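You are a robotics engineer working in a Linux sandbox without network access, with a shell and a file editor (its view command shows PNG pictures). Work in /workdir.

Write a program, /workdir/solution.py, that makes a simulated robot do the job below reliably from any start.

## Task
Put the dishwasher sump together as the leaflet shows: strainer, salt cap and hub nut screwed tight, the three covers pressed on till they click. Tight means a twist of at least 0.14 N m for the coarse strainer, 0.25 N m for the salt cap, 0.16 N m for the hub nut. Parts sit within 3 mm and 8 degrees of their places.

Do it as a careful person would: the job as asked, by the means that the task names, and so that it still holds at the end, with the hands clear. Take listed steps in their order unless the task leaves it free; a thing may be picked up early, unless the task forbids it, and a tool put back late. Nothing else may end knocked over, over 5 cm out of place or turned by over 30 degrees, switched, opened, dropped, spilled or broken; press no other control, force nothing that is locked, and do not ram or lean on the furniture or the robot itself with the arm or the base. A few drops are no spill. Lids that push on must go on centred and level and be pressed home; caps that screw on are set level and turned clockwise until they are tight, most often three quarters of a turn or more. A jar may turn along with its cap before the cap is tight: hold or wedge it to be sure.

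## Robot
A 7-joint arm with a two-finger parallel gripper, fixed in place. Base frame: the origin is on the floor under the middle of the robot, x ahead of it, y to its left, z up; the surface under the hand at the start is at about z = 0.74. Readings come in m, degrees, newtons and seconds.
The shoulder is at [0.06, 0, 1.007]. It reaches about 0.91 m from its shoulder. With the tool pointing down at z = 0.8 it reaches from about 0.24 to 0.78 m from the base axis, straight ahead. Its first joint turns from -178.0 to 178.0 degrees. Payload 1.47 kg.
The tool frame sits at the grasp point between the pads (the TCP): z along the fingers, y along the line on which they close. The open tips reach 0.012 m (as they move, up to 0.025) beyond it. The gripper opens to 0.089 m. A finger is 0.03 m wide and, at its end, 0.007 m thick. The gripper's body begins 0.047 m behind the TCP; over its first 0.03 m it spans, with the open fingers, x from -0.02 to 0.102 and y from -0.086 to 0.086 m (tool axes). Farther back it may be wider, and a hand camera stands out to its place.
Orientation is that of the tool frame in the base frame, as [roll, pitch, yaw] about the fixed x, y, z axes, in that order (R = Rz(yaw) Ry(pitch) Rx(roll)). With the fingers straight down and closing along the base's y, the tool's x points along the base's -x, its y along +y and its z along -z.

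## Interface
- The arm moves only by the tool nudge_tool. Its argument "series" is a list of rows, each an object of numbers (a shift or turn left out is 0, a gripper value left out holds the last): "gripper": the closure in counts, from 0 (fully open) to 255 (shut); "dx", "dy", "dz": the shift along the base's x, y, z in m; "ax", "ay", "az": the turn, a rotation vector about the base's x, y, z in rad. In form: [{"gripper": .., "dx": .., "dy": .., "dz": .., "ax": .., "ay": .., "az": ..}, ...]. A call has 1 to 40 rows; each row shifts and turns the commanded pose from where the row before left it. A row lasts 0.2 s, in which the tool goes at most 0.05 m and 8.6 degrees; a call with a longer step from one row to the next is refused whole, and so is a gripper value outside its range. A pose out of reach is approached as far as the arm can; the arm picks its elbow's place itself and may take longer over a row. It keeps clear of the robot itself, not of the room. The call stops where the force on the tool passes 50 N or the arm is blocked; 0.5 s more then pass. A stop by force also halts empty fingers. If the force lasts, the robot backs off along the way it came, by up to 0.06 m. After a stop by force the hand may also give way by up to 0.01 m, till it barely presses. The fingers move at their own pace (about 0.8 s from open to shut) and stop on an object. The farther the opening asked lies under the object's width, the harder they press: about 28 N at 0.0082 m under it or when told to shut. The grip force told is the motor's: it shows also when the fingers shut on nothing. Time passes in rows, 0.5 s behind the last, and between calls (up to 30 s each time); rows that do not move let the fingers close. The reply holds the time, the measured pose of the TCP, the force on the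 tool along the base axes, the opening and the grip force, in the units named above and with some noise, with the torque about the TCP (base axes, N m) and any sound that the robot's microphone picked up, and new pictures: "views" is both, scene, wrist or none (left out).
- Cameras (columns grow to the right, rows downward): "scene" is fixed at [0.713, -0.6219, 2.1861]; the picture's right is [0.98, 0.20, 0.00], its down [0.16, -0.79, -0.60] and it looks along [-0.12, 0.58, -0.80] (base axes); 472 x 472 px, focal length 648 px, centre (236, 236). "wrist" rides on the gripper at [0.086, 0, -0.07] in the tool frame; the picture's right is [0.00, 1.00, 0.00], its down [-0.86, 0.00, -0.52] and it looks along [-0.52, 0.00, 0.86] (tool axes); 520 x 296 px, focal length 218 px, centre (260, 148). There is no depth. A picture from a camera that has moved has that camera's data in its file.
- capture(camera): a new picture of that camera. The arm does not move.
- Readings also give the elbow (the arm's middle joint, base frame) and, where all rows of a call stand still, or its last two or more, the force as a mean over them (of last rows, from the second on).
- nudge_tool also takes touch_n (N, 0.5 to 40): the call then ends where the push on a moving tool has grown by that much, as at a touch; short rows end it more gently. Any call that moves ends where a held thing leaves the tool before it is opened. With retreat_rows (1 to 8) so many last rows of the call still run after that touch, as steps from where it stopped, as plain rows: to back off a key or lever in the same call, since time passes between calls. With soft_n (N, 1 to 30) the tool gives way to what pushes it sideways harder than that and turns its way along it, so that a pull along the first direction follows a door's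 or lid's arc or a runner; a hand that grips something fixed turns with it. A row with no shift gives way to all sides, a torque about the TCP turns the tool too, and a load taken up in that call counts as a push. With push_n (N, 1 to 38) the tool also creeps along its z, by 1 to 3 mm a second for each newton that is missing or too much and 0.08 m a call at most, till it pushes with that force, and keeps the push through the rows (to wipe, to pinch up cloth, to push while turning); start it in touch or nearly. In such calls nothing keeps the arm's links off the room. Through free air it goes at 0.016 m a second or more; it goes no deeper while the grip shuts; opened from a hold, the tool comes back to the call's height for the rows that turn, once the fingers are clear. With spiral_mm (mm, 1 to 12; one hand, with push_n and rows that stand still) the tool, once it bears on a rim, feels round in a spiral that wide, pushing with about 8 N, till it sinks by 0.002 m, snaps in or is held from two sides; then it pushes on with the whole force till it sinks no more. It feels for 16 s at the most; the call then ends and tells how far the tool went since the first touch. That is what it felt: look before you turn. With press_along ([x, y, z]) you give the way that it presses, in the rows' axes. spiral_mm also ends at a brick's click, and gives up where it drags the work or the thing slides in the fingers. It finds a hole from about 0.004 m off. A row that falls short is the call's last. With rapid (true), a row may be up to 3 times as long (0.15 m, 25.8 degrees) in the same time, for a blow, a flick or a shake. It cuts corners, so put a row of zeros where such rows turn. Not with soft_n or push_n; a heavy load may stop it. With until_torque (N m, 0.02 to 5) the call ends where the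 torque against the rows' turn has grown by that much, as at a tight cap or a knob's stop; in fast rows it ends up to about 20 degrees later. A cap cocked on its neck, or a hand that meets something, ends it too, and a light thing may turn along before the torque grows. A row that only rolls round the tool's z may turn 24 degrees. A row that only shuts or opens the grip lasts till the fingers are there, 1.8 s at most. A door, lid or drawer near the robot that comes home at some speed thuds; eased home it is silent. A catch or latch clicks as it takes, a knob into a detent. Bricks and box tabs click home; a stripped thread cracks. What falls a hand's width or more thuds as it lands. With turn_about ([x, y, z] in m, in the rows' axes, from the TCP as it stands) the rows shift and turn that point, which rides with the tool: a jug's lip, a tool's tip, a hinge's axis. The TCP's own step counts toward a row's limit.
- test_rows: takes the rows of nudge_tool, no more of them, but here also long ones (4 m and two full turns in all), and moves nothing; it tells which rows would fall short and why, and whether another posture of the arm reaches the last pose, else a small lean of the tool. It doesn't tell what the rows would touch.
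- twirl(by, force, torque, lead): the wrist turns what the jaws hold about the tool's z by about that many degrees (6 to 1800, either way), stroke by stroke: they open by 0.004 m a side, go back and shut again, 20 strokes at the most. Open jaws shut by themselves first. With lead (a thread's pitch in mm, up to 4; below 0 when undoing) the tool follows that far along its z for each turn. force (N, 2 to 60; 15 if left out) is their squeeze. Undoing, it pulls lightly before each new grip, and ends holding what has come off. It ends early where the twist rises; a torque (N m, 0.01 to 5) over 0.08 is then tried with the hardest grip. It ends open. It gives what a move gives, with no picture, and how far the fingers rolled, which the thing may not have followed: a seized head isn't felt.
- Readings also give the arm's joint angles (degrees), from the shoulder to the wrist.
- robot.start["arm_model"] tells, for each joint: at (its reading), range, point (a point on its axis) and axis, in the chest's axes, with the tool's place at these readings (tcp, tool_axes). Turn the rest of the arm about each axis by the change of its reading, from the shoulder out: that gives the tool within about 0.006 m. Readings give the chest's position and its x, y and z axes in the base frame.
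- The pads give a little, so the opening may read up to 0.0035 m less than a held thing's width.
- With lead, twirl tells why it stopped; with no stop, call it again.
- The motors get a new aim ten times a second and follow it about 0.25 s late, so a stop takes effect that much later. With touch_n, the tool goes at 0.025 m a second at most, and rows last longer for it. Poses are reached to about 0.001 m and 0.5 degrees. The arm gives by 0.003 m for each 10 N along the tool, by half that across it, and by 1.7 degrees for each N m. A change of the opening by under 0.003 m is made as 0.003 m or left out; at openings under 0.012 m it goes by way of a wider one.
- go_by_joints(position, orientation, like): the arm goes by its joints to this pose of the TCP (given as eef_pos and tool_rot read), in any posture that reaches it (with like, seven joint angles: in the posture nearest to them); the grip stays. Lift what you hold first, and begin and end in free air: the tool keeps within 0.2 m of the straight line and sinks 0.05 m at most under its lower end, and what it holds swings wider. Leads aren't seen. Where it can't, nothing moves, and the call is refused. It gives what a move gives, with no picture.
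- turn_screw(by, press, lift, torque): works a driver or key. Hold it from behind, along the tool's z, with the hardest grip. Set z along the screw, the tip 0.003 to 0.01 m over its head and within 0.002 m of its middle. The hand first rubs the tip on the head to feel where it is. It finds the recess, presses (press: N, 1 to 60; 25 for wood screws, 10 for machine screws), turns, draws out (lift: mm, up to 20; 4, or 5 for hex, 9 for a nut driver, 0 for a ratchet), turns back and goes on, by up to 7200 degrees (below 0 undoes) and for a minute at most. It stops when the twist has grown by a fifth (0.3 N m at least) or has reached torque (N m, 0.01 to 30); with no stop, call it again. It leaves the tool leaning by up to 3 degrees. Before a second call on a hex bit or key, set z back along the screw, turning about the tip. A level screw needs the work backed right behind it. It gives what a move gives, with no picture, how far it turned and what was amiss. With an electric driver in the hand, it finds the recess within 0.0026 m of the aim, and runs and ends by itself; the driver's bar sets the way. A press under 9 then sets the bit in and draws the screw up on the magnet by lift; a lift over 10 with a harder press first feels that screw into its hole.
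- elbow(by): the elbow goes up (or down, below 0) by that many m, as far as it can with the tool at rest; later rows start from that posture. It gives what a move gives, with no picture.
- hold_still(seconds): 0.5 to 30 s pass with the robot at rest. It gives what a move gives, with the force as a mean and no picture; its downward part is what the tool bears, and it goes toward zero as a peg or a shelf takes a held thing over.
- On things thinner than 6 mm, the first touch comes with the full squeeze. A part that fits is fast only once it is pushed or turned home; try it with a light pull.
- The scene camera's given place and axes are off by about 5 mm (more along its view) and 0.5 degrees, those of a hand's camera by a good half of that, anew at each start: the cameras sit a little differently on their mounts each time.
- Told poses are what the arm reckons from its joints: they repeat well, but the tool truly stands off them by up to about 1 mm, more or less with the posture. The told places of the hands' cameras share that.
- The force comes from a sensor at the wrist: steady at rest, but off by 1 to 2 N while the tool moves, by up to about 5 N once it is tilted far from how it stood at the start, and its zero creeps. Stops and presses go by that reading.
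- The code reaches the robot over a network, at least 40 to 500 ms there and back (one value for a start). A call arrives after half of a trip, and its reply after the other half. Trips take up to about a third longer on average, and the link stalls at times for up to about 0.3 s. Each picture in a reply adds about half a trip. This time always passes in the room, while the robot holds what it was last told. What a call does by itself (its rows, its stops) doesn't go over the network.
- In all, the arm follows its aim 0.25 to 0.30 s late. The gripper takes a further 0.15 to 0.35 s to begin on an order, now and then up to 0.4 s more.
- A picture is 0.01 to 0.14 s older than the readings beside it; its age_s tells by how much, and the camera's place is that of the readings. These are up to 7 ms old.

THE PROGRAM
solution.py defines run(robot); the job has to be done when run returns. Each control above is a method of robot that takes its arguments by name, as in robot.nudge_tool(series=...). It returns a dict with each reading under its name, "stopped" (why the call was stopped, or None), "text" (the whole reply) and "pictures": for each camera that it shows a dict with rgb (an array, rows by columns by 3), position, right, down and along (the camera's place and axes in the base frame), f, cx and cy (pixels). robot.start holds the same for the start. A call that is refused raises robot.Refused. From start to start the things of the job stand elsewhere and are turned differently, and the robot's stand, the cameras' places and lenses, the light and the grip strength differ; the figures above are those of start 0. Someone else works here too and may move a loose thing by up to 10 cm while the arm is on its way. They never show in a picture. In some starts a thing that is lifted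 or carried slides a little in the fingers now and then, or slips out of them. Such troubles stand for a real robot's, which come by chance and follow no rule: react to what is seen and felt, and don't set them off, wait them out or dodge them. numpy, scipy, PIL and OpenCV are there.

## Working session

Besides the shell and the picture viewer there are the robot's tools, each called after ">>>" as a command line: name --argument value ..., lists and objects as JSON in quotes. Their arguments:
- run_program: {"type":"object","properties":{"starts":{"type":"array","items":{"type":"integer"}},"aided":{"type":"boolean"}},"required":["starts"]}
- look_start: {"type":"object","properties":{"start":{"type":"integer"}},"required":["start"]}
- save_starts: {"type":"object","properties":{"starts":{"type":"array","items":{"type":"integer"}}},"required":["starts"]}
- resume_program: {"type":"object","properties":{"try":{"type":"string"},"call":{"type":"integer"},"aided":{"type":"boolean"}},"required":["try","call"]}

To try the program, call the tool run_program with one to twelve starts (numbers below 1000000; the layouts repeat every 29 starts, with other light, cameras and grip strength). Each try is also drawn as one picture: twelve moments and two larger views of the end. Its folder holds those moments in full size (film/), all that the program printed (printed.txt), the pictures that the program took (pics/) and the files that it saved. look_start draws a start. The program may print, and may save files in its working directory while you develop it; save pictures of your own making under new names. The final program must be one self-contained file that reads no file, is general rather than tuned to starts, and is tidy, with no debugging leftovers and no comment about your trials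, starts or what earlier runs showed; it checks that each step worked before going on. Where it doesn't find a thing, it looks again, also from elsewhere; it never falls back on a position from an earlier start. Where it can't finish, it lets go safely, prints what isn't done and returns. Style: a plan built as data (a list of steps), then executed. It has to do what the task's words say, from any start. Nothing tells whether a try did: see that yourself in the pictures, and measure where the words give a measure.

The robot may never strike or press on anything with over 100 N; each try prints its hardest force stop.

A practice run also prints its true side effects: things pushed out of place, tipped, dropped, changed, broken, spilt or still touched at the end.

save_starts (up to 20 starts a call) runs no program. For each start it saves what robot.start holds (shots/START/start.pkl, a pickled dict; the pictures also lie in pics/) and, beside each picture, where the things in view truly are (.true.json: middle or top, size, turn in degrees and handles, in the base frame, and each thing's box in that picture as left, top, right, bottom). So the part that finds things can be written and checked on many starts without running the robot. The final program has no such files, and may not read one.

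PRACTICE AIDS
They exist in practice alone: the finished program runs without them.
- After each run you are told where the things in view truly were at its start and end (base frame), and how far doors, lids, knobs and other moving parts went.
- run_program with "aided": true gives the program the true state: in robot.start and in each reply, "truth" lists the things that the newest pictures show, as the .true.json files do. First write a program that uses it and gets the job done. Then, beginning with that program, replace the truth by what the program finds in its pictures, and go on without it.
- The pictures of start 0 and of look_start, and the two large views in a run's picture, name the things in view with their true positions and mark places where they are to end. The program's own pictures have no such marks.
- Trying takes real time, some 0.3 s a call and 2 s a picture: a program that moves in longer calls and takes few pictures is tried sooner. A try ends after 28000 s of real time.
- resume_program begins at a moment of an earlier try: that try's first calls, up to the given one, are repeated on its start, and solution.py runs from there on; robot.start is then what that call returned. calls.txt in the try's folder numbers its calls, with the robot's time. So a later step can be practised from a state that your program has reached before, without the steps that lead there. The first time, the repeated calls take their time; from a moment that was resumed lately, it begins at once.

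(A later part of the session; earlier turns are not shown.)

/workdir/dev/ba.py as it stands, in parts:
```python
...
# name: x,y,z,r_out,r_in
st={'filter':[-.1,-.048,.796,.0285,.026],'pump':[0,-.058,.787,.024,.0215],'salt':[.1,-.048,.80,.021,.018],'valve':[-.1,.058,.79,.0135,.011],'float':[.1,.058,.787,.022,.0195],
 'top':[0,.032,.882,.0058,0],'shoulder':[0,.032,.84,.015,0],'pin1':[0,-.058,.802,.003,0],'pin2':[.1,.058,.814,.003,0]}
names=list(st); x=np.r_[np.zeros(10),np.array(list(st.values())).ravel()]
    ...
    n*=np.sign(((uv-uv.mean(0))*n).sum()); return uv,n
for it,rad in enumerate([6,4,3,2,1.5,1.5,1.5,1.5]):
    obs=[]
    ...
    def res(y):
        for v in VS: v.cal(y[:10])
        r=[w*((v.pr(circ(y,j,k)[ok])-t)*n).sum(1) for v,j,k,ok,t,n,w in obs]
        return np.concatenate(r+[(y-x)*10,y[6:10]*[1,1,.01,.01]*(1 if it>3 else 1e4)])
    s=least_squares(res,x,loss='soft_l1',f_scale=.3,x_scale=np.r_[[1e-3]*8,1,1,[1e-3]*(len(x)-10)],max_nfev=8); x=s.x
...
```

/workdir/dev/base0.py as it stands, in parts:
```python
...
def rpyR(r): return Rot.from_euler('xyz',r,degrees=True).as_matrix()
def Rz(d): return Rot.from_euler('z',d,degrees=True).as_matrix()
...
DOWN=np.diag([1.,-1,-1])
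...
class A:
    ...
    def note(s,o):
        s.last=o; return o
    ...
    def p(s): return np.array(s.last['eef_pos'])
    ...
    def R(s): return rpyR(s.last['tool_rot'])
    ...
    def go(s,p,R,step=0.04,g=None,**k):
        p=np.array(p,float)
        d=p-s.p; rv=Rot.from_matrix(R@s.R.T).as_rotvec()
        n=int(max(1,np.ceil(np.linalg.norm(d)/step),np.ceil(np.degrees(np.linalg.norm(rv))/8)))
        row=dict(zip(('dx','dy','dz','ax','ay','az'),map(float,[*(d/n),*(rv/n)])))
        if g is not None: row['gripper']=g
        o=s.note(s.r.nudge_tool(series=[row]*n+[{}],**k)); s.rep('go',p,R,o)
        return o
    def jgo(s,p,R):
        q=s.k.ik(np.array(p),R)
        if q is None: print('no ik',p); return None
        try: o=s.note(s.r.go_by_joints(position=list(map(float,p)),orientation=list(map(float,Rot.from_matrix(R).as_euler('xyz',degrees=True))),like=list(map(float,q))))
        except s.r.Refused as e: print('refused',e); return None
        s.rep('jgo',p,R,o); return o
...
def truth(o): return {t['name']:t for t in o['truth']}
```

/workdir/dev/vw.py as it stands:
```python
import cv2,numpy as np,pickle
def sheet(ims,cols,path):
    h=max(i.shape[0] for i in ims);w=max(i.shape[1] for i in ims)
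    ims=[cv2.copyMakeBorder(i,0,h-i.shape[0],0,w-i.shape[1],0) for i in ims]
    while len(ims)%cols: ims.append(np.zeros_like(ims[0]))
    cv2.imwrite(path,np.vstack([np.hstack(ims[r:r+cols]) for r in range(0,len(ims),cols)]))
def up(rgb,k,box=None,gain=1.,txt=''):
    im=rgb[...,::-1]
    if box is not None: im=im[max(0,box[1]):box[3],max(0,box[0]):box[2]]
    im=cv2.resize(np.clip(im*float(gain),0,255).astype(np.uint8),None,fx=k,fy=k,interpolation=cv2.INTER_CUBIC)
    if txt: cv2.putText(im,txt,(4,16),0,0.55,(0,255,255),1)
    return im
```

View /workdir/v/a.png

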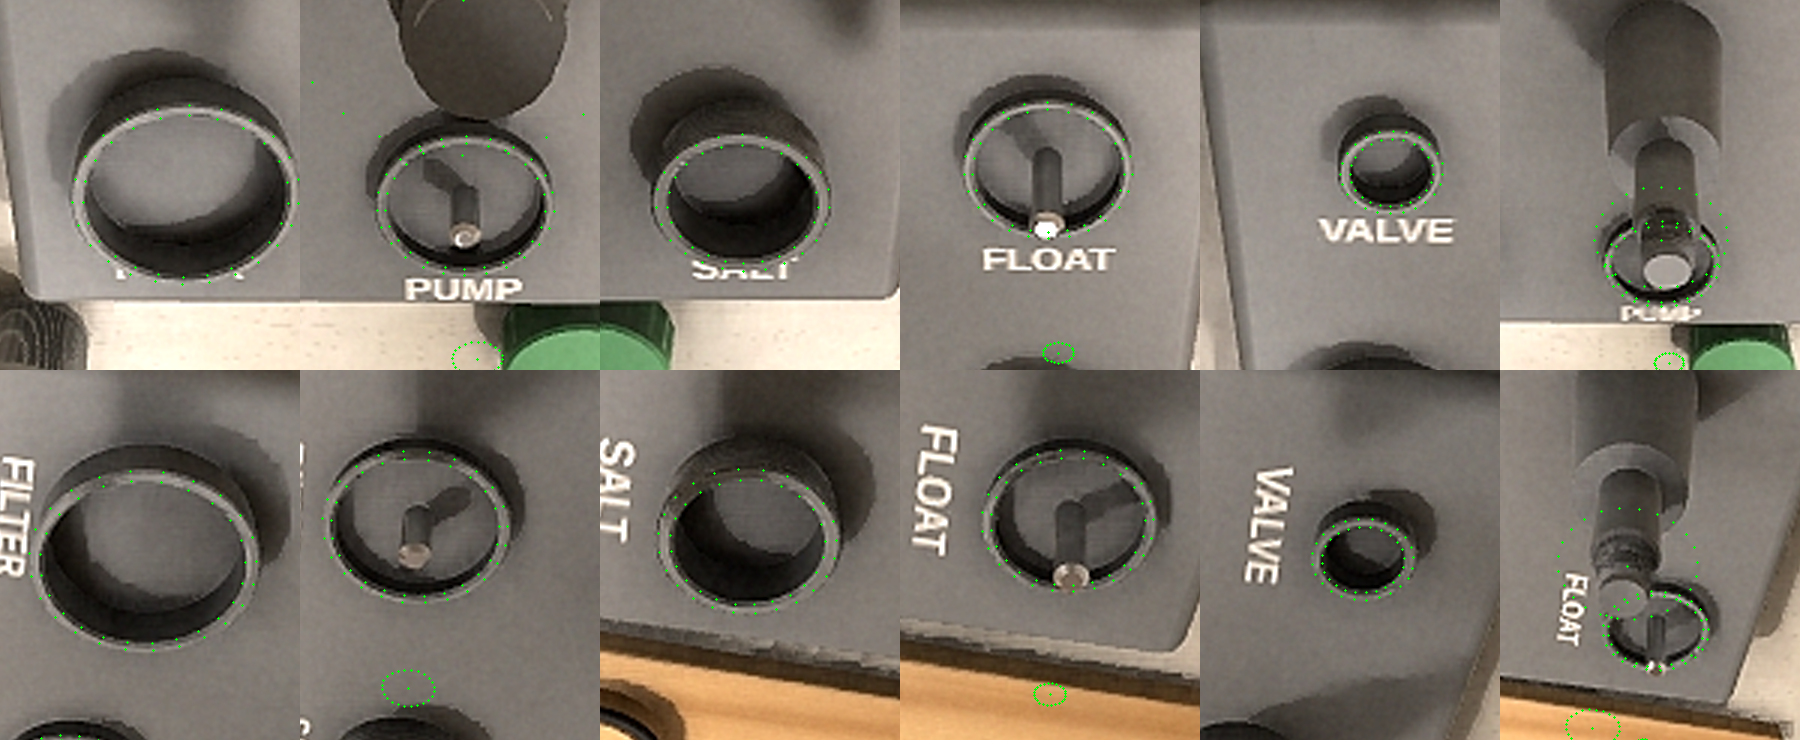

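```bash
cd /workdir/dev; python - <<'E'
s=open('ba.py').read()
s=s.replace("(y-x)*10,","(y-x)*10,[(y[10+25+2]-.882)*1e5,(y[1]*.516-y[2]*.856)*(1e5 if it<5 else 10)],")
s=s.replace("[6,4,3,2,1.5,1.5,1.5,1.5]","[6,4,3,2,1.5,1.5,1.5,1.5,1.5]")
s=s.replace("'filter':[-.1,-.048,.796","'filter':[-.1,-.05,.796").replace("[.1,-.048,.80","[.1,-.05,.80").replace("[0,.032,","[0,.030,").replace(".058",".06")
open('ba.py','w').write("import numpy as np;np.set_printoptions(suppress=True)\n"+s)
E
python ba.py
```

```text
0 0.357722578846688 [ -3.44  -0.13  -2.27   0.59   0.96   0.02  -1.19  -0.17 -28.02  -0.15]
1 0.2833883774293678 [ -2.44  -2.05  -1.32   0.32   5.68   1.42  -1.46   0.26 351.61  -0.26]
2 0.26357150059114637 [-2.53 -2.1  -0.76  0.23  6.02  1.56 -1.32 -0.05 89.61  2.87]
3 0.339149012251998 [  -2.6    -1.85   -1.06    0.48    6.55    1.76   -1.13   -0.02 -170.2
   -1.55]
4 0.3338508439718414 [ -2.47  -1.71  -1.2   -0.03   6.86   1.72  -1.41  -0.1  -52.77 -51.49]
5 0.2692719463735491 [ -2.36  -1.36  -1.97  -1.29   7.44   2.     0.31   2.21 -60.21 -52.16]
6 0.264311510282793 [ -2.32  -1.19  -2.05  -1.71   7.67   2.03   0.02   2.21 -68.52 -54.55]
7 0.2588531334209259 [ -2.3   -1.09  -2.    -2.09   7.76   2.11  -0.26   1.82 -74.54 -54.47]
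8 0.26021635377709945 [ -2.28  -1.06  -1.88  -2.2    7.9    2.07  -0.78   1.42 -79.67 -53.2 ]
filter [-100.52  -51.2   791.     28.57   25.88]
pump [ -0.55 -59.34 783.97  23.8   21.55]
salt [ 99.34 -51.12 793.27  21.61  18.74]
valve [-100.58   58.84  786.08   13.21   10.71]
float [ 99.5   58.67 784.    21.85  19.71]
top [ -0.8   34.05 882.     5.09   0.  ]
shoulder [ -0.8   34.   841.57  14.84   0.  ]
pin1 [ -0.44 -63.91 798.92   4.06  -0.  ]
pin2 [ 98.17  61.2  811.72   4.42   0.  ]
per view [(-0.31, -0.11), (-0.33, 0.11), (0.03, 0.39), (-0.09, 0.03), (0.08, -0.11), (-0.05, -0.22), (0.24, 0.07), (0.27, -0.04), (-0.02, -0.05), (0.17, 0.13), (0.14, 0.0), (0.26, 0.3), (-0.01, 0.1), (-0.08, 0.28), (0.33, 0.2)]
```

View /workdir/v/a.png

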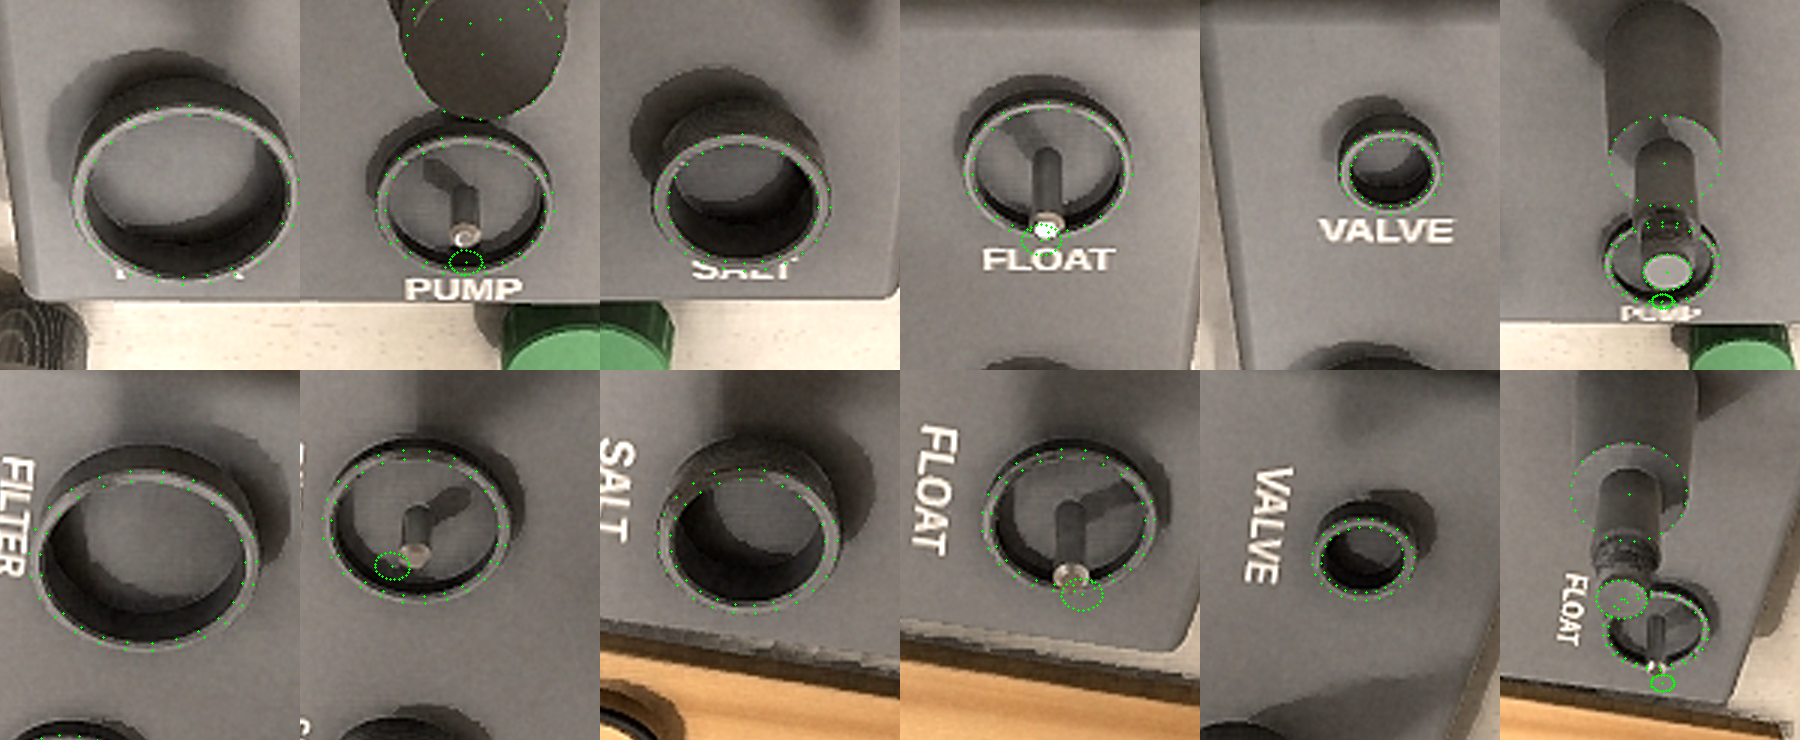

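```bash
cd /workdir; python - <<'E'
import sys;sys.path.insert(0,'dev')
from meas import *
ims=[]
for s,pl in ((14,'xz'),(6,'xz'),(20,'xz'),(12,'yz'),(13,'yz')):
    d=pickle.load(open(f'shots/{s}/start.pkl','rb'));p=d['pictures']['scene'];R=rpyR(d['tool_rot'])
    a,b=np.meshgrid(np.arange(-.13,.13,.0007),np.arange(-.36,.04,.0007))
    P=np.stack([a,0*a,b] if pl=='xz' else [0*a,a,b],-1)@R.T+d['eef_pos']
    q=(P-p['position'])@np.array([p['right'],p['down'],p['along']]).T;uv=(q[...,:2]/q[...,2:]*p['f']+235.5).astype(np.float32)
    im=np.clip(cv2.remap(p['rgb'],uv[...,0],uv[...,1],cv2.INTER_CUBIC)[...,::-1]*1.2,0,255).astype(np.uint8).copy()
    for k in range(-35,15,5):
        cv2.line(im,(int((k*.01+.13)/.0007),0),(int((k*.01+.13)/.0007),999),(0,255,0) if k else (0,0,255),1);cv2.line(im,(0,int((.36+k*.01)/.0007)),(999,int((.36+k*.01)/.0007)),(0,255,0) if k else (0,0,255),1)
    print(np.round(R.T@(p['position']-d['eef_pos']),2));ims.append(im)
sheet(ims,5,'v/a.png')
E
```

```text
[-0.81 -1.5  -0.29]
[-0.87 -1.82 -0.32]
[-0.37 -1.55 -0.72]
[ 1.54  1.1  -1.01]
[ 1.9   0.74 -1.03]
```

View /workdir/v/a.png

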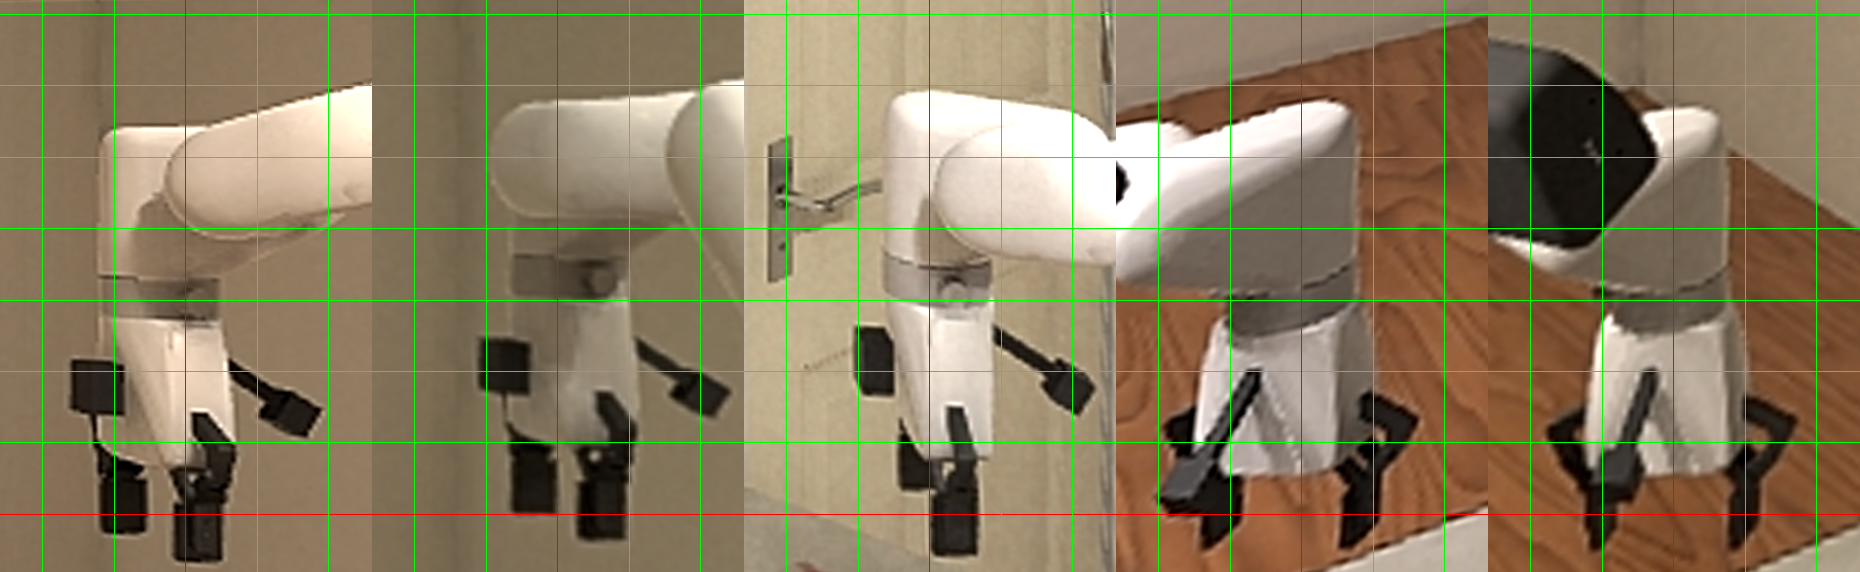

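```bash
cd /workdir
mkdir -p src; cat > src/a_head.py <<'E'
"""Assembles the dishwasher sump in the order of its leaflet.

The hand camera is calibrated on the sump, and each part is found by fitting its outline to the
pictures. It is then gripped, measured in the hand, set in by touch, fastened and checked.
Lengths are in m and angles in degrees; tables of shapes are in mm.
"""
from dataclasses import dataclass, field

import cv2
import numpy as np
from scipy import ndimage
from scipy.spatial.transform import Rotation

MM = 0.001
TABLE = 0.74
X, Y, Z = np.eye(3)


class Setback(Exception):
    """A step did not work out, and may be tried again."""


class Stuck(Exception):
    """The job cannot be finished."""


# ------------------------------------------------------------------ geometry

def unit(v):
    return v / np.maximum(np.linalg.norm(v, axis=-1, keepdims=True), 1e-12)


def spin(vector):
    """The rotation matrix of a rotation vector in rad."""
    return cv2.Rodrigues(np.asarray(vector, float))[0]


def turn(axis, degrees):
    return spin(np.radians(degrees) * np.asarray(axis, float))


def rotation_vector(matrix):
    return Rotation.from_matrix(matrix).as_rotvec()


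def angle_between(a, b):
    return float(np.degrees(np.arccos(np.clip(unit(a) @ unit(b), -1, 1))))


def swing(a, b):
    """The shortest rotation that takes direction a to direction b."""
    axis = np.cross(a, b)
    if np.linalg.norm(axis) < 1e-9:
        axis = np.cross(a, X if abs(a[0]) < 0.9 else Y)
    return turn(unit(axis), angle_between(a, b))


def heading(v):
    return float(np.degrees(np.arctan2(v[1], v[0])))


def wrap(degrees):
    return (degrees + 180) % 360 - 180


def grid(*axes):
    return np.stack(np.meshgrid(*axes, indexing="ij"), -1).reshape(-1, len(axes))


def span(half, step):
    return step * np.arange(-round(half / step), round(half / step) + 1)


@dataclass
class Pose:
    """A frame: its origin and its axes as columns."""
    p: np.ndarray
    R: np.ndarray = field(default_factory=lambda: np.eye(3))

    def __matmul__(self, other):
        return Pose(self.out(other.p), self.R @ other.R)

    def out(self, points):
        return np.asarray(points) @ self.R.T + self.p

    def into(self, points):
        return (np.asarray(points) - self.p) @ self.R

    def inverse(self):
        return Pose(-self.p @ self.R, self.R.T)

    def shifted(self, shift):
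        return Pose(self.p + shift, self.R)

    @property
    def axis(self):
        return self.R[:, 2]

    @property
    def tilt(self):
        return angle_between(self.axis, Z)


def tool_axes(yaw, lean=0.0):
    """Fingers down with the camera towards yaw; lean swings the fingertips that way."""
    return turn(Z, yaw) @ turn(Y, -lean) @ np.diag([1.0, -1.0, -1.0])

E
cat > dev/t_sump.py <<'E'
import sys;sys.path.insert(0,'/workdir/dev')
exec(open('/workdir/src/a_head.py').read())
from vw import *
import json,time
def cands(p):
    step=.005; xs=span(1.0,step); P=np.stack([*np.meshgrid(xs,xs),np.full((len(xs),)*2,.77)],-1)
    q=(P-p['position'])@np.array([p['right'],p['down'],p['along']]).T;uv=(q[...,:2]/np.maximum(q[...,2:],1e-3)*p['f']+[p['cx']-.5,p['cy']-.5]).astype(np.float32)
    rgb=p['rgb'].astype(np.float32)+4; lum=rgb.mean(2); lg=np.log(rgb)-np.log(lum)[...,None]
    sat=np.linalg.norm(lg-np.median(lg[lum>np.percentile(lum,60)],0),axis=2)
    rel=lum/np.percentile(lum,75)
    grey=np.clip((.33-sat)/.1,0,1)
    plate=grey*np.clip((rel-.25)/.1,0,1)*np.clip((.85-rel)/.15,0,1); light=np.clip((rel-.65)/.2,0,1)
    plate,light=[cv2.remap(m.astype(np.float32),uv[...,0],uv[...,1],cv2.INTER_LINEAR) for m in (plate,light)]
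    k=span(.24,step);K=np.stack(np.meshgrid(k,k),-1);best=[]
    for yaw in range(0,180,6):
        d=(np.abs(K@turn(Z,yaw)[:2,:2])-[.15,.105]).max(2)
        a=(d<-.005).astype(np.float32);b=((d>.01)&(d<.05)).astype(np.float32)
        best.append(cv2.filter2D(plate,-1,a/a.sum()-b/b.sum())+.3*cv2.filter2D(light,-1,b/b.sum()))
    best=np.array(best);s=best.max(0);r=np.hypot(P[...,0]-.06,P[...,1]);s[(r<.3)|(r>.9)]=0
    pk=np.argwhere((s==ndimage.maximum_filter(s,31))&(s>.1));pk=sorted(pk,key=lambda i:-s[i[0],i[1]])
    return [(P[i,j,:2],6*best[:,i,j].argmax(),s[i,j]) for i,j in pk[:2]]
for s in range(40):
    d=pickle.load(open(f'/workdir/shots/{s}/start.pkl','rb'));T=json.load(open(f'/workdir/shots/{s}/pics/000_scene.true.json'))['things'][0]
    c=cands(d['pictures']['scene'])
    print(s,[(np.round((p-T['centre'][:2])*1000).tolist(),int((y-T['yaw']+90)%180-90),round(float(v),2)) for p,y,v in c])
E
time python dev/t_sump.py
```

```text
0 [([8.0, -52.0], 4, 0.85), ([-57.0, 343.0], 64, 0.68)]
1 [([36.0, -39.0], -7, 0.89), ([-164.0, 371.0], 59, 0.58)]
2 [([13.0, -65.0], 87, 0.7), ([-537.0, 455.0], -81, 0.65)]
3 [([-1.0, -26.0], 3, 0.78), ([-96.0, 414.0], 75, 0.73)]
4 [([8.0, -11.0], 3, 0.85), ([-87.0, 429.0], -45, 0.72)]
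5 [([43.0, -72.0], -5, 0.9), ([-577.0, 363.0], 7, 0.65)]
6 [([-492.0, -42.0], -3, 0.87), ([63.0, -87.0], 87, 0.67)]
7 [([8.0, -31.0], 3, 0.92), ([-92.0, 369.0], -81, 0.69)]
8 [([16.0, -26.0], 0, 0.89), ([-79.0, 374.0], 12, 0.58)]
9 [([21.0, -46.0], -1, 0.83), ([341.0, 74.0], 89, 0.6)]
10 [([-3.0, -29.0], -5, 0.84), ([-168.0, 401.0], -41, 0.59)]
11 [([13.0, -11.0], 3, 0.93), ([-722.0, 579.0], -39, 0.69)]
12 [([-1.0, -13.0], 2, 0.93), ([-166.0, 392.0], 50, 0.69)]
13 [([0.0, -12.0], 1, 0.91), ([75.0, 393.0], -35, 0.65)]
14 [([63.0, -86.0], -9, 0.82), ([-462.0, -56.0], -3, 0.59)]
15 [([-7.0, -30.0], 3, 0.83), ([-147.0, 435.0], -33, 0.64)]
16 [([11.0, -48.0], 4, 0.84), ([-349.0, 577.0], 88, 0.64)]
17 [([20.0, -20.0], 3, 0.91), ([105.0, 415.0], -57, 0.83)]
18 [([22.0, -38.0], 3, 0.9), ([-798.0, 237.0], 87, 0.62)]
19 [([63.0, -54.0], 72, 0.71), ([-107.0, 411.0], -72, 0.71)]
20 [([24.0, -43.0], -4, 0.73), ([-71.0, 22.0], 86, 0.72)]
21 [([-56.0, -8.0], 1, 0.94), ([-211.0, -783.0], -83, 0.69)]
22 [([16.0, -67.0], 0, 0.81), ([-94.0, 328.0], -42, 0.58)]
23 [([31.0, -30.0], -1, 0.82), ([-114.0, 420.0], -49, 0.68)]
24 [([14.0, -13.0], 2, 0.77), ([-1.0, 477.0], -76, 0.54)]
25 [([-9.0, -13.0], 3, 0.92), ([-124.0, 412.0], 27, 0.53)]
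26 [([10.0, -18.0], 0, 0.9), ([-715.0, 427.0], -54, 0.73)]
27 [([-6.0, -56.0], 4, 0.8), ([-486.0, 439.0], -38, 0.65)]
28 [([6.0, -28.0], -3, 0.83), ([-104.0, 367.0], -87, 0.64)]
29 [([28.0, -22.0], 4, 0.77), ([-72.0, 368.0], 82, 0.66)]
30 [([31.0, -24.0], -1, 0.99), ([-714.0, 146.0], -79, 0.64)]
31 [([13.0, -55.0], -3, 0.93), ([-147.0, 380.0], -9, 0.59)]
32 [([29.0, -21.0], 3, 0.84), ([-111.0, 429.0], -15, 0.61)]
33 [([33.0, -41.0], 21, 0.78), ([-162.0, -366.0], 3, 0.61)]
34 [([8.0, -42.0], 1, 0.83), ([-497.0, 473.0], -41, 0.75)]
35 [([38.0, -32.0], 3, 0.85), ([-702.0, 198.0], -87, 0.6)]
36 [([43.0, -71.0], 75, 0.73), ([-97.0, 389.0], -81, 0.65)]
37 [([16.0, -11.0], 0, 0.88), ([-114.0, 404.0], -12, 0.66)]
38 [([16.0, -56.0], -1, 0.89), ([361.0, 94.0], 83, 0.56)]
39 [([22.0, -14.0], 1, 0.99), ([-103.0, 356.0], -41, 0.68)]
real	0m16.291s
user	0m15.475s
sys	0m0.756s
```

```bash
cd /workdir; cat dev/base0.py > solution.py; cat >> solution.py <<'E'
def run(robot):
    a=A(robot); T=truth(robot.start); S=T['dishwasher sump']; Q=Rz(S['yaw'])
    W=lambda x,y,z:np.array([*S['centre'][:2],0])+Q@np.array([x,y,z])
    R=Rz(45)@DOWN
    a.jgo(W(-0.05,-0.01,0.98),R)
    print(robot.test_rows(series=[dict(dx=0.05,dy=0.05)]*6))
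    print(robot.test_rows(series=[dict(dx=0.01,dy=0.01)]*2))
    print(robot.test_rows(series=[dict(az=0.5)]*8))
    def n(rows,**k):
        p=a.p;o=a.note(robot.nudge_tool(series=rows,**k)); print(rows[:1],len(rows),k,'->',np.round(1000*(a.p-p),1),o['eef_pos'],o['tool_rot'],o['contact_force'],o['gripper_width'],o['grasp_force'],o['stopped'],round(o['clock'],1)); return o
    a.go(W(-0.05,-0.09,0.88),Rz(-45)@DOWN)
    for d in (0,0.0003,0.0003,0.0003,-0.0003,-0.0003,-0.0003,0.001,-0.001,0,0.005,0,-0.005,0): n([dict(dx=d)])
    for d in (0.0003,0.0003,-0.0003,-0.0003,0.002,-0.002): n([dict(dz=d)])
    for d in (0.005,0.005,-0.005,-0.005): n([dict(ax=d)])
    for g in (50,100,150,200,230,255):
        o=n([dict(gripper=g)],views='wrist'); a.log.append(o)
    a.go(W(-0.05,-0.06,0.82),Rz(-45)@DOWN)
    o=n([dict(dz=-0.002)]*15,touch_n=3); print(o['text']); print({k:v for k,v in o.items() if k not in('text','truth')})
    n([{}]*3); n([dict(dz=-0.001),{},{}]); n([dict(dz=-0.001),{},{}]);n([dict(dz=0.01),{},{}])
    o=n([dict(dz=-0.005)]*6,touch_n=3); n([{}]*3); n([dict(dz=0.005),{},{}])
    o=n([{}]*15,push_n=10); print(o['text']); n([{}]*3); n([dict(dz=0.01),{},{}])
    a.go(W(-0.05,-0.06,0.98),Rz(-45)@DOWN)
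    a.jgo(W(0.05,-0.17,0.98),R); a.go(W(0.05,-0.17,0.78),R)
    o=n([dict(dz=-0.002)]*15,touch_n=3);n([{}]*3);  n([dict(dz=0.04)]*4)
    pickle.dump(a.log,open('log.pkl','wb'))
E
```

```text
(no output)
```

>>> run_program --starts '[16]' --aided true

```text
start 16: the program ran to its end; ended at 62 s after 53 calls; force stops 0; side effects: none; picture: runs/006_start16/film.png
truly, at the start (base frame, m): dishwasher sump middle [0.484, 0.318, 0.811], turned -46.0 degrees; valve ball middle [0.284, 0.328, 0.75], turned 104.0 degrees; pump impeller middle [0.19, 0.324, 0.752], turned -50.0 degrees; mesh filter middle [0.037, 0.528, 0.759], turned -175.0 degrees; flood float middle [0.235, 0.698, 0.758], turned -165.0 degrees; salt cap seal middle [0.569, 0.088, 0.763], turned -45.0 degrees; bearing ring middle [0.627, 0.029, 0.763], turned -45.0 degrees; spray arm middle [0.791, -0.038, 0.756], turned -90.0 degrees; thrust washer middle [0.694, 0.096, 0.762], turned -45.0 degrees; valve cap middle [0.183, 0.572, 0.766], turned -45.0 degrees; pump cover middle [0.236, 0.519, 0.767], turned -45.0 degrees; coarse strainer middle [0.151, 0.648, 0.768], turned 133.0 degrees; float dome middle [0.375, 0.517, 0.772], turned 138.0 degrees; salt cap middle [0.805, 0.24, 0.751], turned 113.0 degrees; hub nut middle [0.434, 0.164, 0.75], turned 40.0 degrees; sump parts board middle [0.24, 0.515, 0.748], turned -45.0 degrees
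truly, at the end (base frame, m): dishwasher sump middle [0.484, 0.318, 0.811], turned -46.0 degrees; valve ball middle [0.284, 0.328, 0.75], turned 104.0 degrees; pump impeller middle [0.19, 0.324, 0.752], turned -50.0 degrees; mesh filter middle [0.037, 0.528, 0.759], turned -175.0 degrees; salt cap seal middle [0.569, 0.088, 0.763], turned -45.0 degrees; bearing ring middle [0.627, 0.029, 0.763], turned -45.0 degrees; spray arm middle [0.791, -0.038, 0.756], turned -90.0 degrees; thrust washer middle [0.694, 0.096, 0.762], turned -45.0 degrees; float dome middle [0.375, 0.517, 0.772], turned 138.0 degrees; salt cap middle [0.805, 0.24, 0.751], turned 113.0 degrees; hub nut middle [0.434, 0.164, 0.75], turned 40.0 degrees; spray arm board middle [0.689, 0.102, 0.752], turned -45.0 degrees; sump parts board middle [0.24, 0.515, 0.748], turned -45.0 degrees
] [0.4061, 0.3122, 0.8027] [-179.9, 0.0, -45.1] [-0.1, -0.1, 2.5] 0.0 21.2 None 38.5
[{'dz': -0.001}] 3 {} -> [0. 0. 0.] [0.4061, 0.3122, 0.8027] [180.0, 0.0, -45.1] [-1.3, -1.1, 4.6] 0.0 21.4 None 39.7
[{'dz': 0.01}] 3 {} -> [-0.1  0.   7.8] [0.406, 0.3122, 0.8105] [180.0, 0.0, -45.1] [-0.1, -0.2, -0.6] 0.0 22.5 None 40.9
[{'dz': -0.005}] 6 {'touch_n': 3} -> [-0.1 -0.1 -8.1] [0.4059, 0.3121, 0.8024] [180.0, 0.0, -45.1] [0.0, -0.2, 0.7] 0.0 21.5 stopped in row 4: the force on the tool changed by as much as was asked; the commanded pose now lies on the row's line, as far along as the tool got 42.2
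[{}] 3 {} -> [0.2 0.1 0. ] [0.4061, 0.3122, 0.8024] [180.0, 0.0, -45.1] [0.4, -0.3, 0.0] 0.0 21.3 None 43.4
[{'dz': 0.005}] 3 {} -> [-0.1 -0.1  4.9] [0.406, 0.3121, 0.8073] [180.0, 0.0, -45.1] [-0.3, -0.4, 0.1] 0.0 22.0 None 44.6
[{}] 15 {'push_n': 10} -> [ 0.2  0.2 -4.5] [0.4062, 0.3123, 0.8028] [180.0, 0.0, -45.1] [-3.0, -2.8, 9.1] 0.0 21.1 None 48.2
clock: 48.2
eef_pos: [0.4062, 0.3123, 0.8028]
tool_rot: [180.0, 0.0, -45.1]
contact_force: [-3.0, -2.8, 9.1]
mean force: [-3.0, -2.75, 9.06]
ft_torque: [-0.05, 0.07, 0.02]
gripper_width: 0.0
grasp_force: 21.1
joint angles: [43.3, 14.4, -1.2, 128.9, 0.5, 36.6, 86.8]
elbow: [0.151, 0.0841, 1.2779]
joints allow a turn about the tool's z of: [130.0, -300.0]
chest position: [-0.0001, -0.0001, 1.0069]
chest axes: [[1.0, 0.0, 0.0002], [0.0, 1.0, 0.0002], [-0.0002, -0.0002, 1.0]]
[{}] 3 {} -> [0. 0. 0.] [0.4062, 0.3123, 0.8028] [180.0, 0.0, -45.1] [-3.3, -2.7, 9.0] 0.0 20.9 None 49.4
[{'dz': 0.01}] 3 {} -> [ 0.  -0.2  5.1] [0.4062, 0.3121, 0.8079] [-179.9, 0.0, -45.1] [-0.2, -0.9, -0.2] 0.0 21.7 None 50.5
go [0.4061 0.3123 0.98  ] err [-0.4 -0.8  0.2] 0.17 None [42.5, -1.3, -0.4, 116.2, -0.1, 65.0, 87.2] 52.4
jgo [0.3964 0.1639 0.98  ] err [-0.1 -0.3  0. ] 0.28 None [25.3, -19.0, 0.5, 134.0, 0.3, 64.8, -19.5] 55.2
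go [0.3964 0.1639 0.78  ] err [-0.2 -0.2  0.6] 0.47 None [24.7, 4.0, 1.2, 148.5, 0.1, 27.9, -18.8] 57.2
[{'dz': -0.002}] 15 {'touch_n': 3} -> [  0.2   1.2 -15.8] [0.3964, 0.1649, 0.7648] [-179.8, 0.2, 44.6] [-0.5, -0.7, 1.5] 0.0 22.0 stopped in row 10: the force on the tool changed by as much as was asked; the commanded pose now lies on the row's line, as far along as the tool got 59.8
[{}] 3 {} -> [0.1 0.1 0. ] [0.3965, 0.165, 0.7648] [-179.8, 0.2, 44.6] [-0.1, -0.2, 0.1] 0.0 21.7 None 61.0
[{'dz': 0.04}] 4 {} -> [ -0.6  -0.3 159.5] [0.3959, 0.1647, 0.9243] [-179.9, 0.1, 44.6] [0.2, 0.1, -0.2] 0.0 22.0 None 62.4
```

```bash
cd /workdir; head -40 runs/006*/printed.txt | cut -c1-420
```

```text
jgo [0.4421 0.347  0.98  ] err [ 0.9 -0.2  0.1] 0.25 None [43.0, 8.6, -0.9, 104.3, 0.2, 67.2, -2.8] 2.8
{'stopped': None, 'text': 'would fall short: row 3, 4, 5, 6 (row 3: the arm is stretched; short by 0.042 m and 0.0 degrees; no clear posture reaches the last pose from here)', 'would fall short': 'row 3, 4, 5, 6 (row 3: the arm is stretched; short by 0.042 m and 0.0 degrees; no clear posture reaches the last pose from here)', 'truth': [{'name': 'dishwasher sump', 'centre': [0.484, 0.318, 0.811], 'size': [0.3, 0.21, 0
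{'stopped': None, 'text': 'every row is in reach', 'every row is in reach': '', 'truth': [{'name': 'dishwasher sump', 'centre': [0.484, 0.318, 0.811], 'size': [0.3, 0.21, 0.142], 'yaw': -46.0, 'tilt': 0, 'foot_top_z': [0.74, 0.882]}, {'name': 'valve ball', 'centre': [0.284, 0.328, 0.75], 'size': [0.02, 0.02, 0.02], 'yaw': 104.0, 'tilt': 0, 'foot_top_z': [0.74, 0.76]}, {'name': 'pump impeller', 'centre': [0.19, 0.324,
{'stopped': None, 'text': 'would fall short: row 8 (row 8: joint 7 at its end (1 is at the shoulder); short by 0.001 m and 10.0 degrees; another posture of the arm reaches the last pose)', 'would fall short': 'row 8 (row 8: joint 7 at its end (1 is at the shoulder); short by 0.001 m and 10.0 degrees; another posture of the arm reaches the last pose)', 'truth': [{'name': 'dishwasher sump', 'centre': [0.484, 0.318, 0.8
go [0.3845 0.2914 0.88  ] err [-1.4  0.6  0.5] 0.36 None [44.0, 0.3, -1.9, 131.8, 0.0, 48.1, 86.8] 6.1
[{'dx': 0}] 1 {} -> [0.1 0.  0.1] [0.3832, 0.292, 0.8806] [179.8, 0.0, -44.6] [0.1, -0.3, 0.2] 0.0888 0.0 None 6.9
[{'dx': 0.0003}] 1 {} -> [ 0.   0.  -0.1] [0.3832, 0.292, 0.8805] [179.8, 0.0, -44.6] [0.1, -0.2, 0.3] 0.0888 0.1 None 7.7
[{'dx': 0.0003}] 1 {} -> [1.  0.3 0.3] [0.3842, 0.2923, 0.8808] [179.8, 0.0, -44.6] [0.1, -0.3, -0.1] 0.0888 0.1 None 8.5
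[{'dx': 0.0003}] 1 {} -> [-0.1  0.  -0.1] [0.3841, 0.2923, 0.8807] [179.8, 0.0, -44.6] [0.0, -0.2, 0.2] 0.0888 0.0 None 9.3
[{'dx': -0.0003}] 1 {} -> [0.1 0.  0. ] [0.3842, 0.2923, 0.8807] [179.8, 0.0, -44.6] [0.1, -0.1, 0.2] 0.0888 0.1 None 10.1
[{'dx': -0.0003}] 1 {} -> [0. 0. 0.] [0.3842, 0.2923, 0.8807] [179.8, 0.0, -44.6] [-0.2, -0.2, 0.1] 0.0888 0.0 None 10.9
[{'dx': -0.0003}] 1 {} -> [-1.1 -0.4 -0.1] [0.3831, 0.2919, 0.8806] [179.8, 0.0, -44.6] [0.0, -0.3, 0.2] 0.0888 0.0 None 11.7
[{'dx': 0.001}] 1 {} -> [1.1 0.2 0.1] [0.3842, 0.2921, 0.8807] [179.8, 0.0, -44.6] [0.2, -0.2, 0.4] 0.0888 0.1 None 12.5
[{'dx': -0.001}] 1 {} -> [-1.   0.  -0.1] [0.3832, 0.2921, 0.8806] [179.8, 0.0, -44.6] [-0.1, -0.2, 0.1] 0.0888 0.1 None 13.2
[{'dx': 0}] 1 {} -> [0.1 0.  0.1] [0.3833, 0.2921, 0.8807] [179.8, 0.0, -44.6] [0.3, 0.0, 0.2] 0.0888 0.0 None 14.0
[{'dx': 0.005}] 1 {} -> [ 4.4 -0.6  0. ] [0.3877, 0.2915, 0.8807] [179.8, 0.0, -44.6] [0.2, 0.0, -0.1] 0.0888 0.0 None 14.8
[{'dx': 0}] 1 {} -> [0.  0.2 0. ] [0.3877, 0.2917, 0.8807] [179.8, 0.0, -44.6] [-0.3, -0.1, -0.2] 0.0888 0.1 None 15.6
[{'dx': -0.005}] 1 {} -> [-4.1  0.4  0.2] [0.3836, 0.2921, 0.8809] [179.8, 0.0, -44.6] [-0.2, -0.2, -0.1] 0.0888 0.1 None 16.4
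[{'dx': 0}] 1 {} -> [0.1 0.  0.1] [0.3837, 0.2921, 0.881] [179.8, 0.0, -44.6] [-0.1, -0.1, -0.3] 0.0888 0.0 None 17.2
[{'dz': 0.0003}] 1 {} -> [ 0.  -0.1 -0.1] [0.3837, 0.292, 0.8809] [179.8, 0.0, -44.6] [0.2, -0.1, -0.1] 0.0888 0.1 None 18.0
[{'dz': 0.0003}] 1 {} -> [0.  0.1 0. ] [0.3837, 0.2921, 0.8809] [179.8, 0.0, -44.6] [0.0, -0.2, -0.3] 0.0888 0.1 None 18.8
[{'dz': -0.0003}] 1 {} -> [0. 0. 0.] [0.3837, 0.2921, 0.8809] [179.8, 0.0, -44.6] [0.1, -0.2, -0.3] 0.0888 0.1 None 19.6
[{'dz': -0.0003}] 1 {} -> [ 0.  -0.1  0. ] [0.3837, 0.292, 0.8809] [179.8, 0.0, -44.6] [0.0, 0.1, -0.3] 0.0888 0.0 None 20.4
[{'dz': 0.002}] 1 {} -> [-0.3 -0.3  1.8] [0.3834, 0.2917, 0.8827] [179.8, 0.0, -44.6] [0.0, -0.3, 0.0] 0.0888 0.1 None 21.2
[{'dz': -0.002}] 1 {} -> [ 0.2  0.2 -2. ] [0.3836, 0.2919, 0.8807] [179.8, 0.0, -44.6] [0.2, -0.2, 0.1] 0.0888 0.1 None 21.9
[{'ax': 0.005}] 1 {} -> [0.1 0.  0.1] [0.3837, 0.2919, 0.8808] [179.8, 0.0, -44.6] [0.2, -0.2, 0.1] 0.0888 0.2 None 22.7
[{'ax': 0.005}] 1 {} -> [-0.3 -0.2 -0.3] [0.3834, 0.2917, 0.8805] [-179.9, 0.4, -44.6] [0.1, -0.5, 0.3] 0.0888 0.1 None 23.5
[{'ax': -0.005}] 1 {} -> [0.  0.2 0.2] [0.3834, 0.2919, 0.8807] [-179.9, 0.4, -44.6] [0.1, -0.4, 0.2] 0.0888 0.1 None 24.3
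[{'ax': -0.005}] 1 {} -> [0.  0.2 0.1] [0.3834, 0.2921, 0.8808] [179.8, 0.0, -44.6] [-0.1, 0.0, -0.3] 0.0888 0.1 None 25.1
[{'gripper': 50}] 1 {'views': 'wrist'} -> [0. 0. 0.] [0.3834, 0.2921, 0.8808] [179.8, 0.0, -44.6] [-0.2, 0.2, -0.1] 0.0719 0.1 None 26.3
[{'gripper': 100}] 1 {'views': 'wrist'} -> [0. 0. 0.] [0.3834, 0.2921, 0.8808] [179.8, 0.0, -44.6] [-0.1, 0.0, -0.2] 0.0541 0.2 None 27.5
[{'gripper': 150}] 1 {'views': 'wrist'} -> [0. 0. 0.] [0.3834, 0.2921, 0.8808] [179.8, 0.0, -44.6] [-0.1, -0.1, -0.2] 0.037 0.1 None 28.8
[{'gripper': 200}] 1 {'views': 'wrist'} -> [ 0.   0.  -0.1] [0.3834, 0.2921, 0.8807] [179.8, 0.0, -44.6] [-0.2, 0.2, -0.2] 0.0188 0.0 None 30.0
[{'gripper': 230}] 1 {'views': 'wrist'} -> [0. 0. 0.] [0.3834, 0.2921, 0.8807] [179.8, 0.0, -44.6] [-0.2, -0.1, -0.1] 0.0079 0.0 None 31.2
[{'gripper': 255}] 1 {'views': 'wrist'} -> [0. 0. 0.] [0.3834, 0.2921, 0.8807] [179.8, 0.0, -44.6] [0.0, 0.2, -0.1] 0.0 22.0 None 32.2
go [0.4061 0.3123 0.82  ] err [-0.3 -0.2 -0.9] 0.1 None [43.5, 12.2, -1.4, 128.6, 0.4, 39.2, 86.8] 33.4
[{'dz': -0.002}] 15 {'touch_n': 3} -> [  0.1  -0.1 -16.4] [0.4059, 0.312, 0.8027] [180.0, 0.0, -45.1] [-0.4, -0.2, 0.8] 0.0 22.2 stopped in row 11: the force on the tool changed by as much as was asked; the commanded pose now lies on the row's line, as far along as the tool got 36.1
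clock: 36.1
eef_pos: [0.4059, 0.312, 0.8027]
tool_rot: [180.0, 0.0, -45.1]
```

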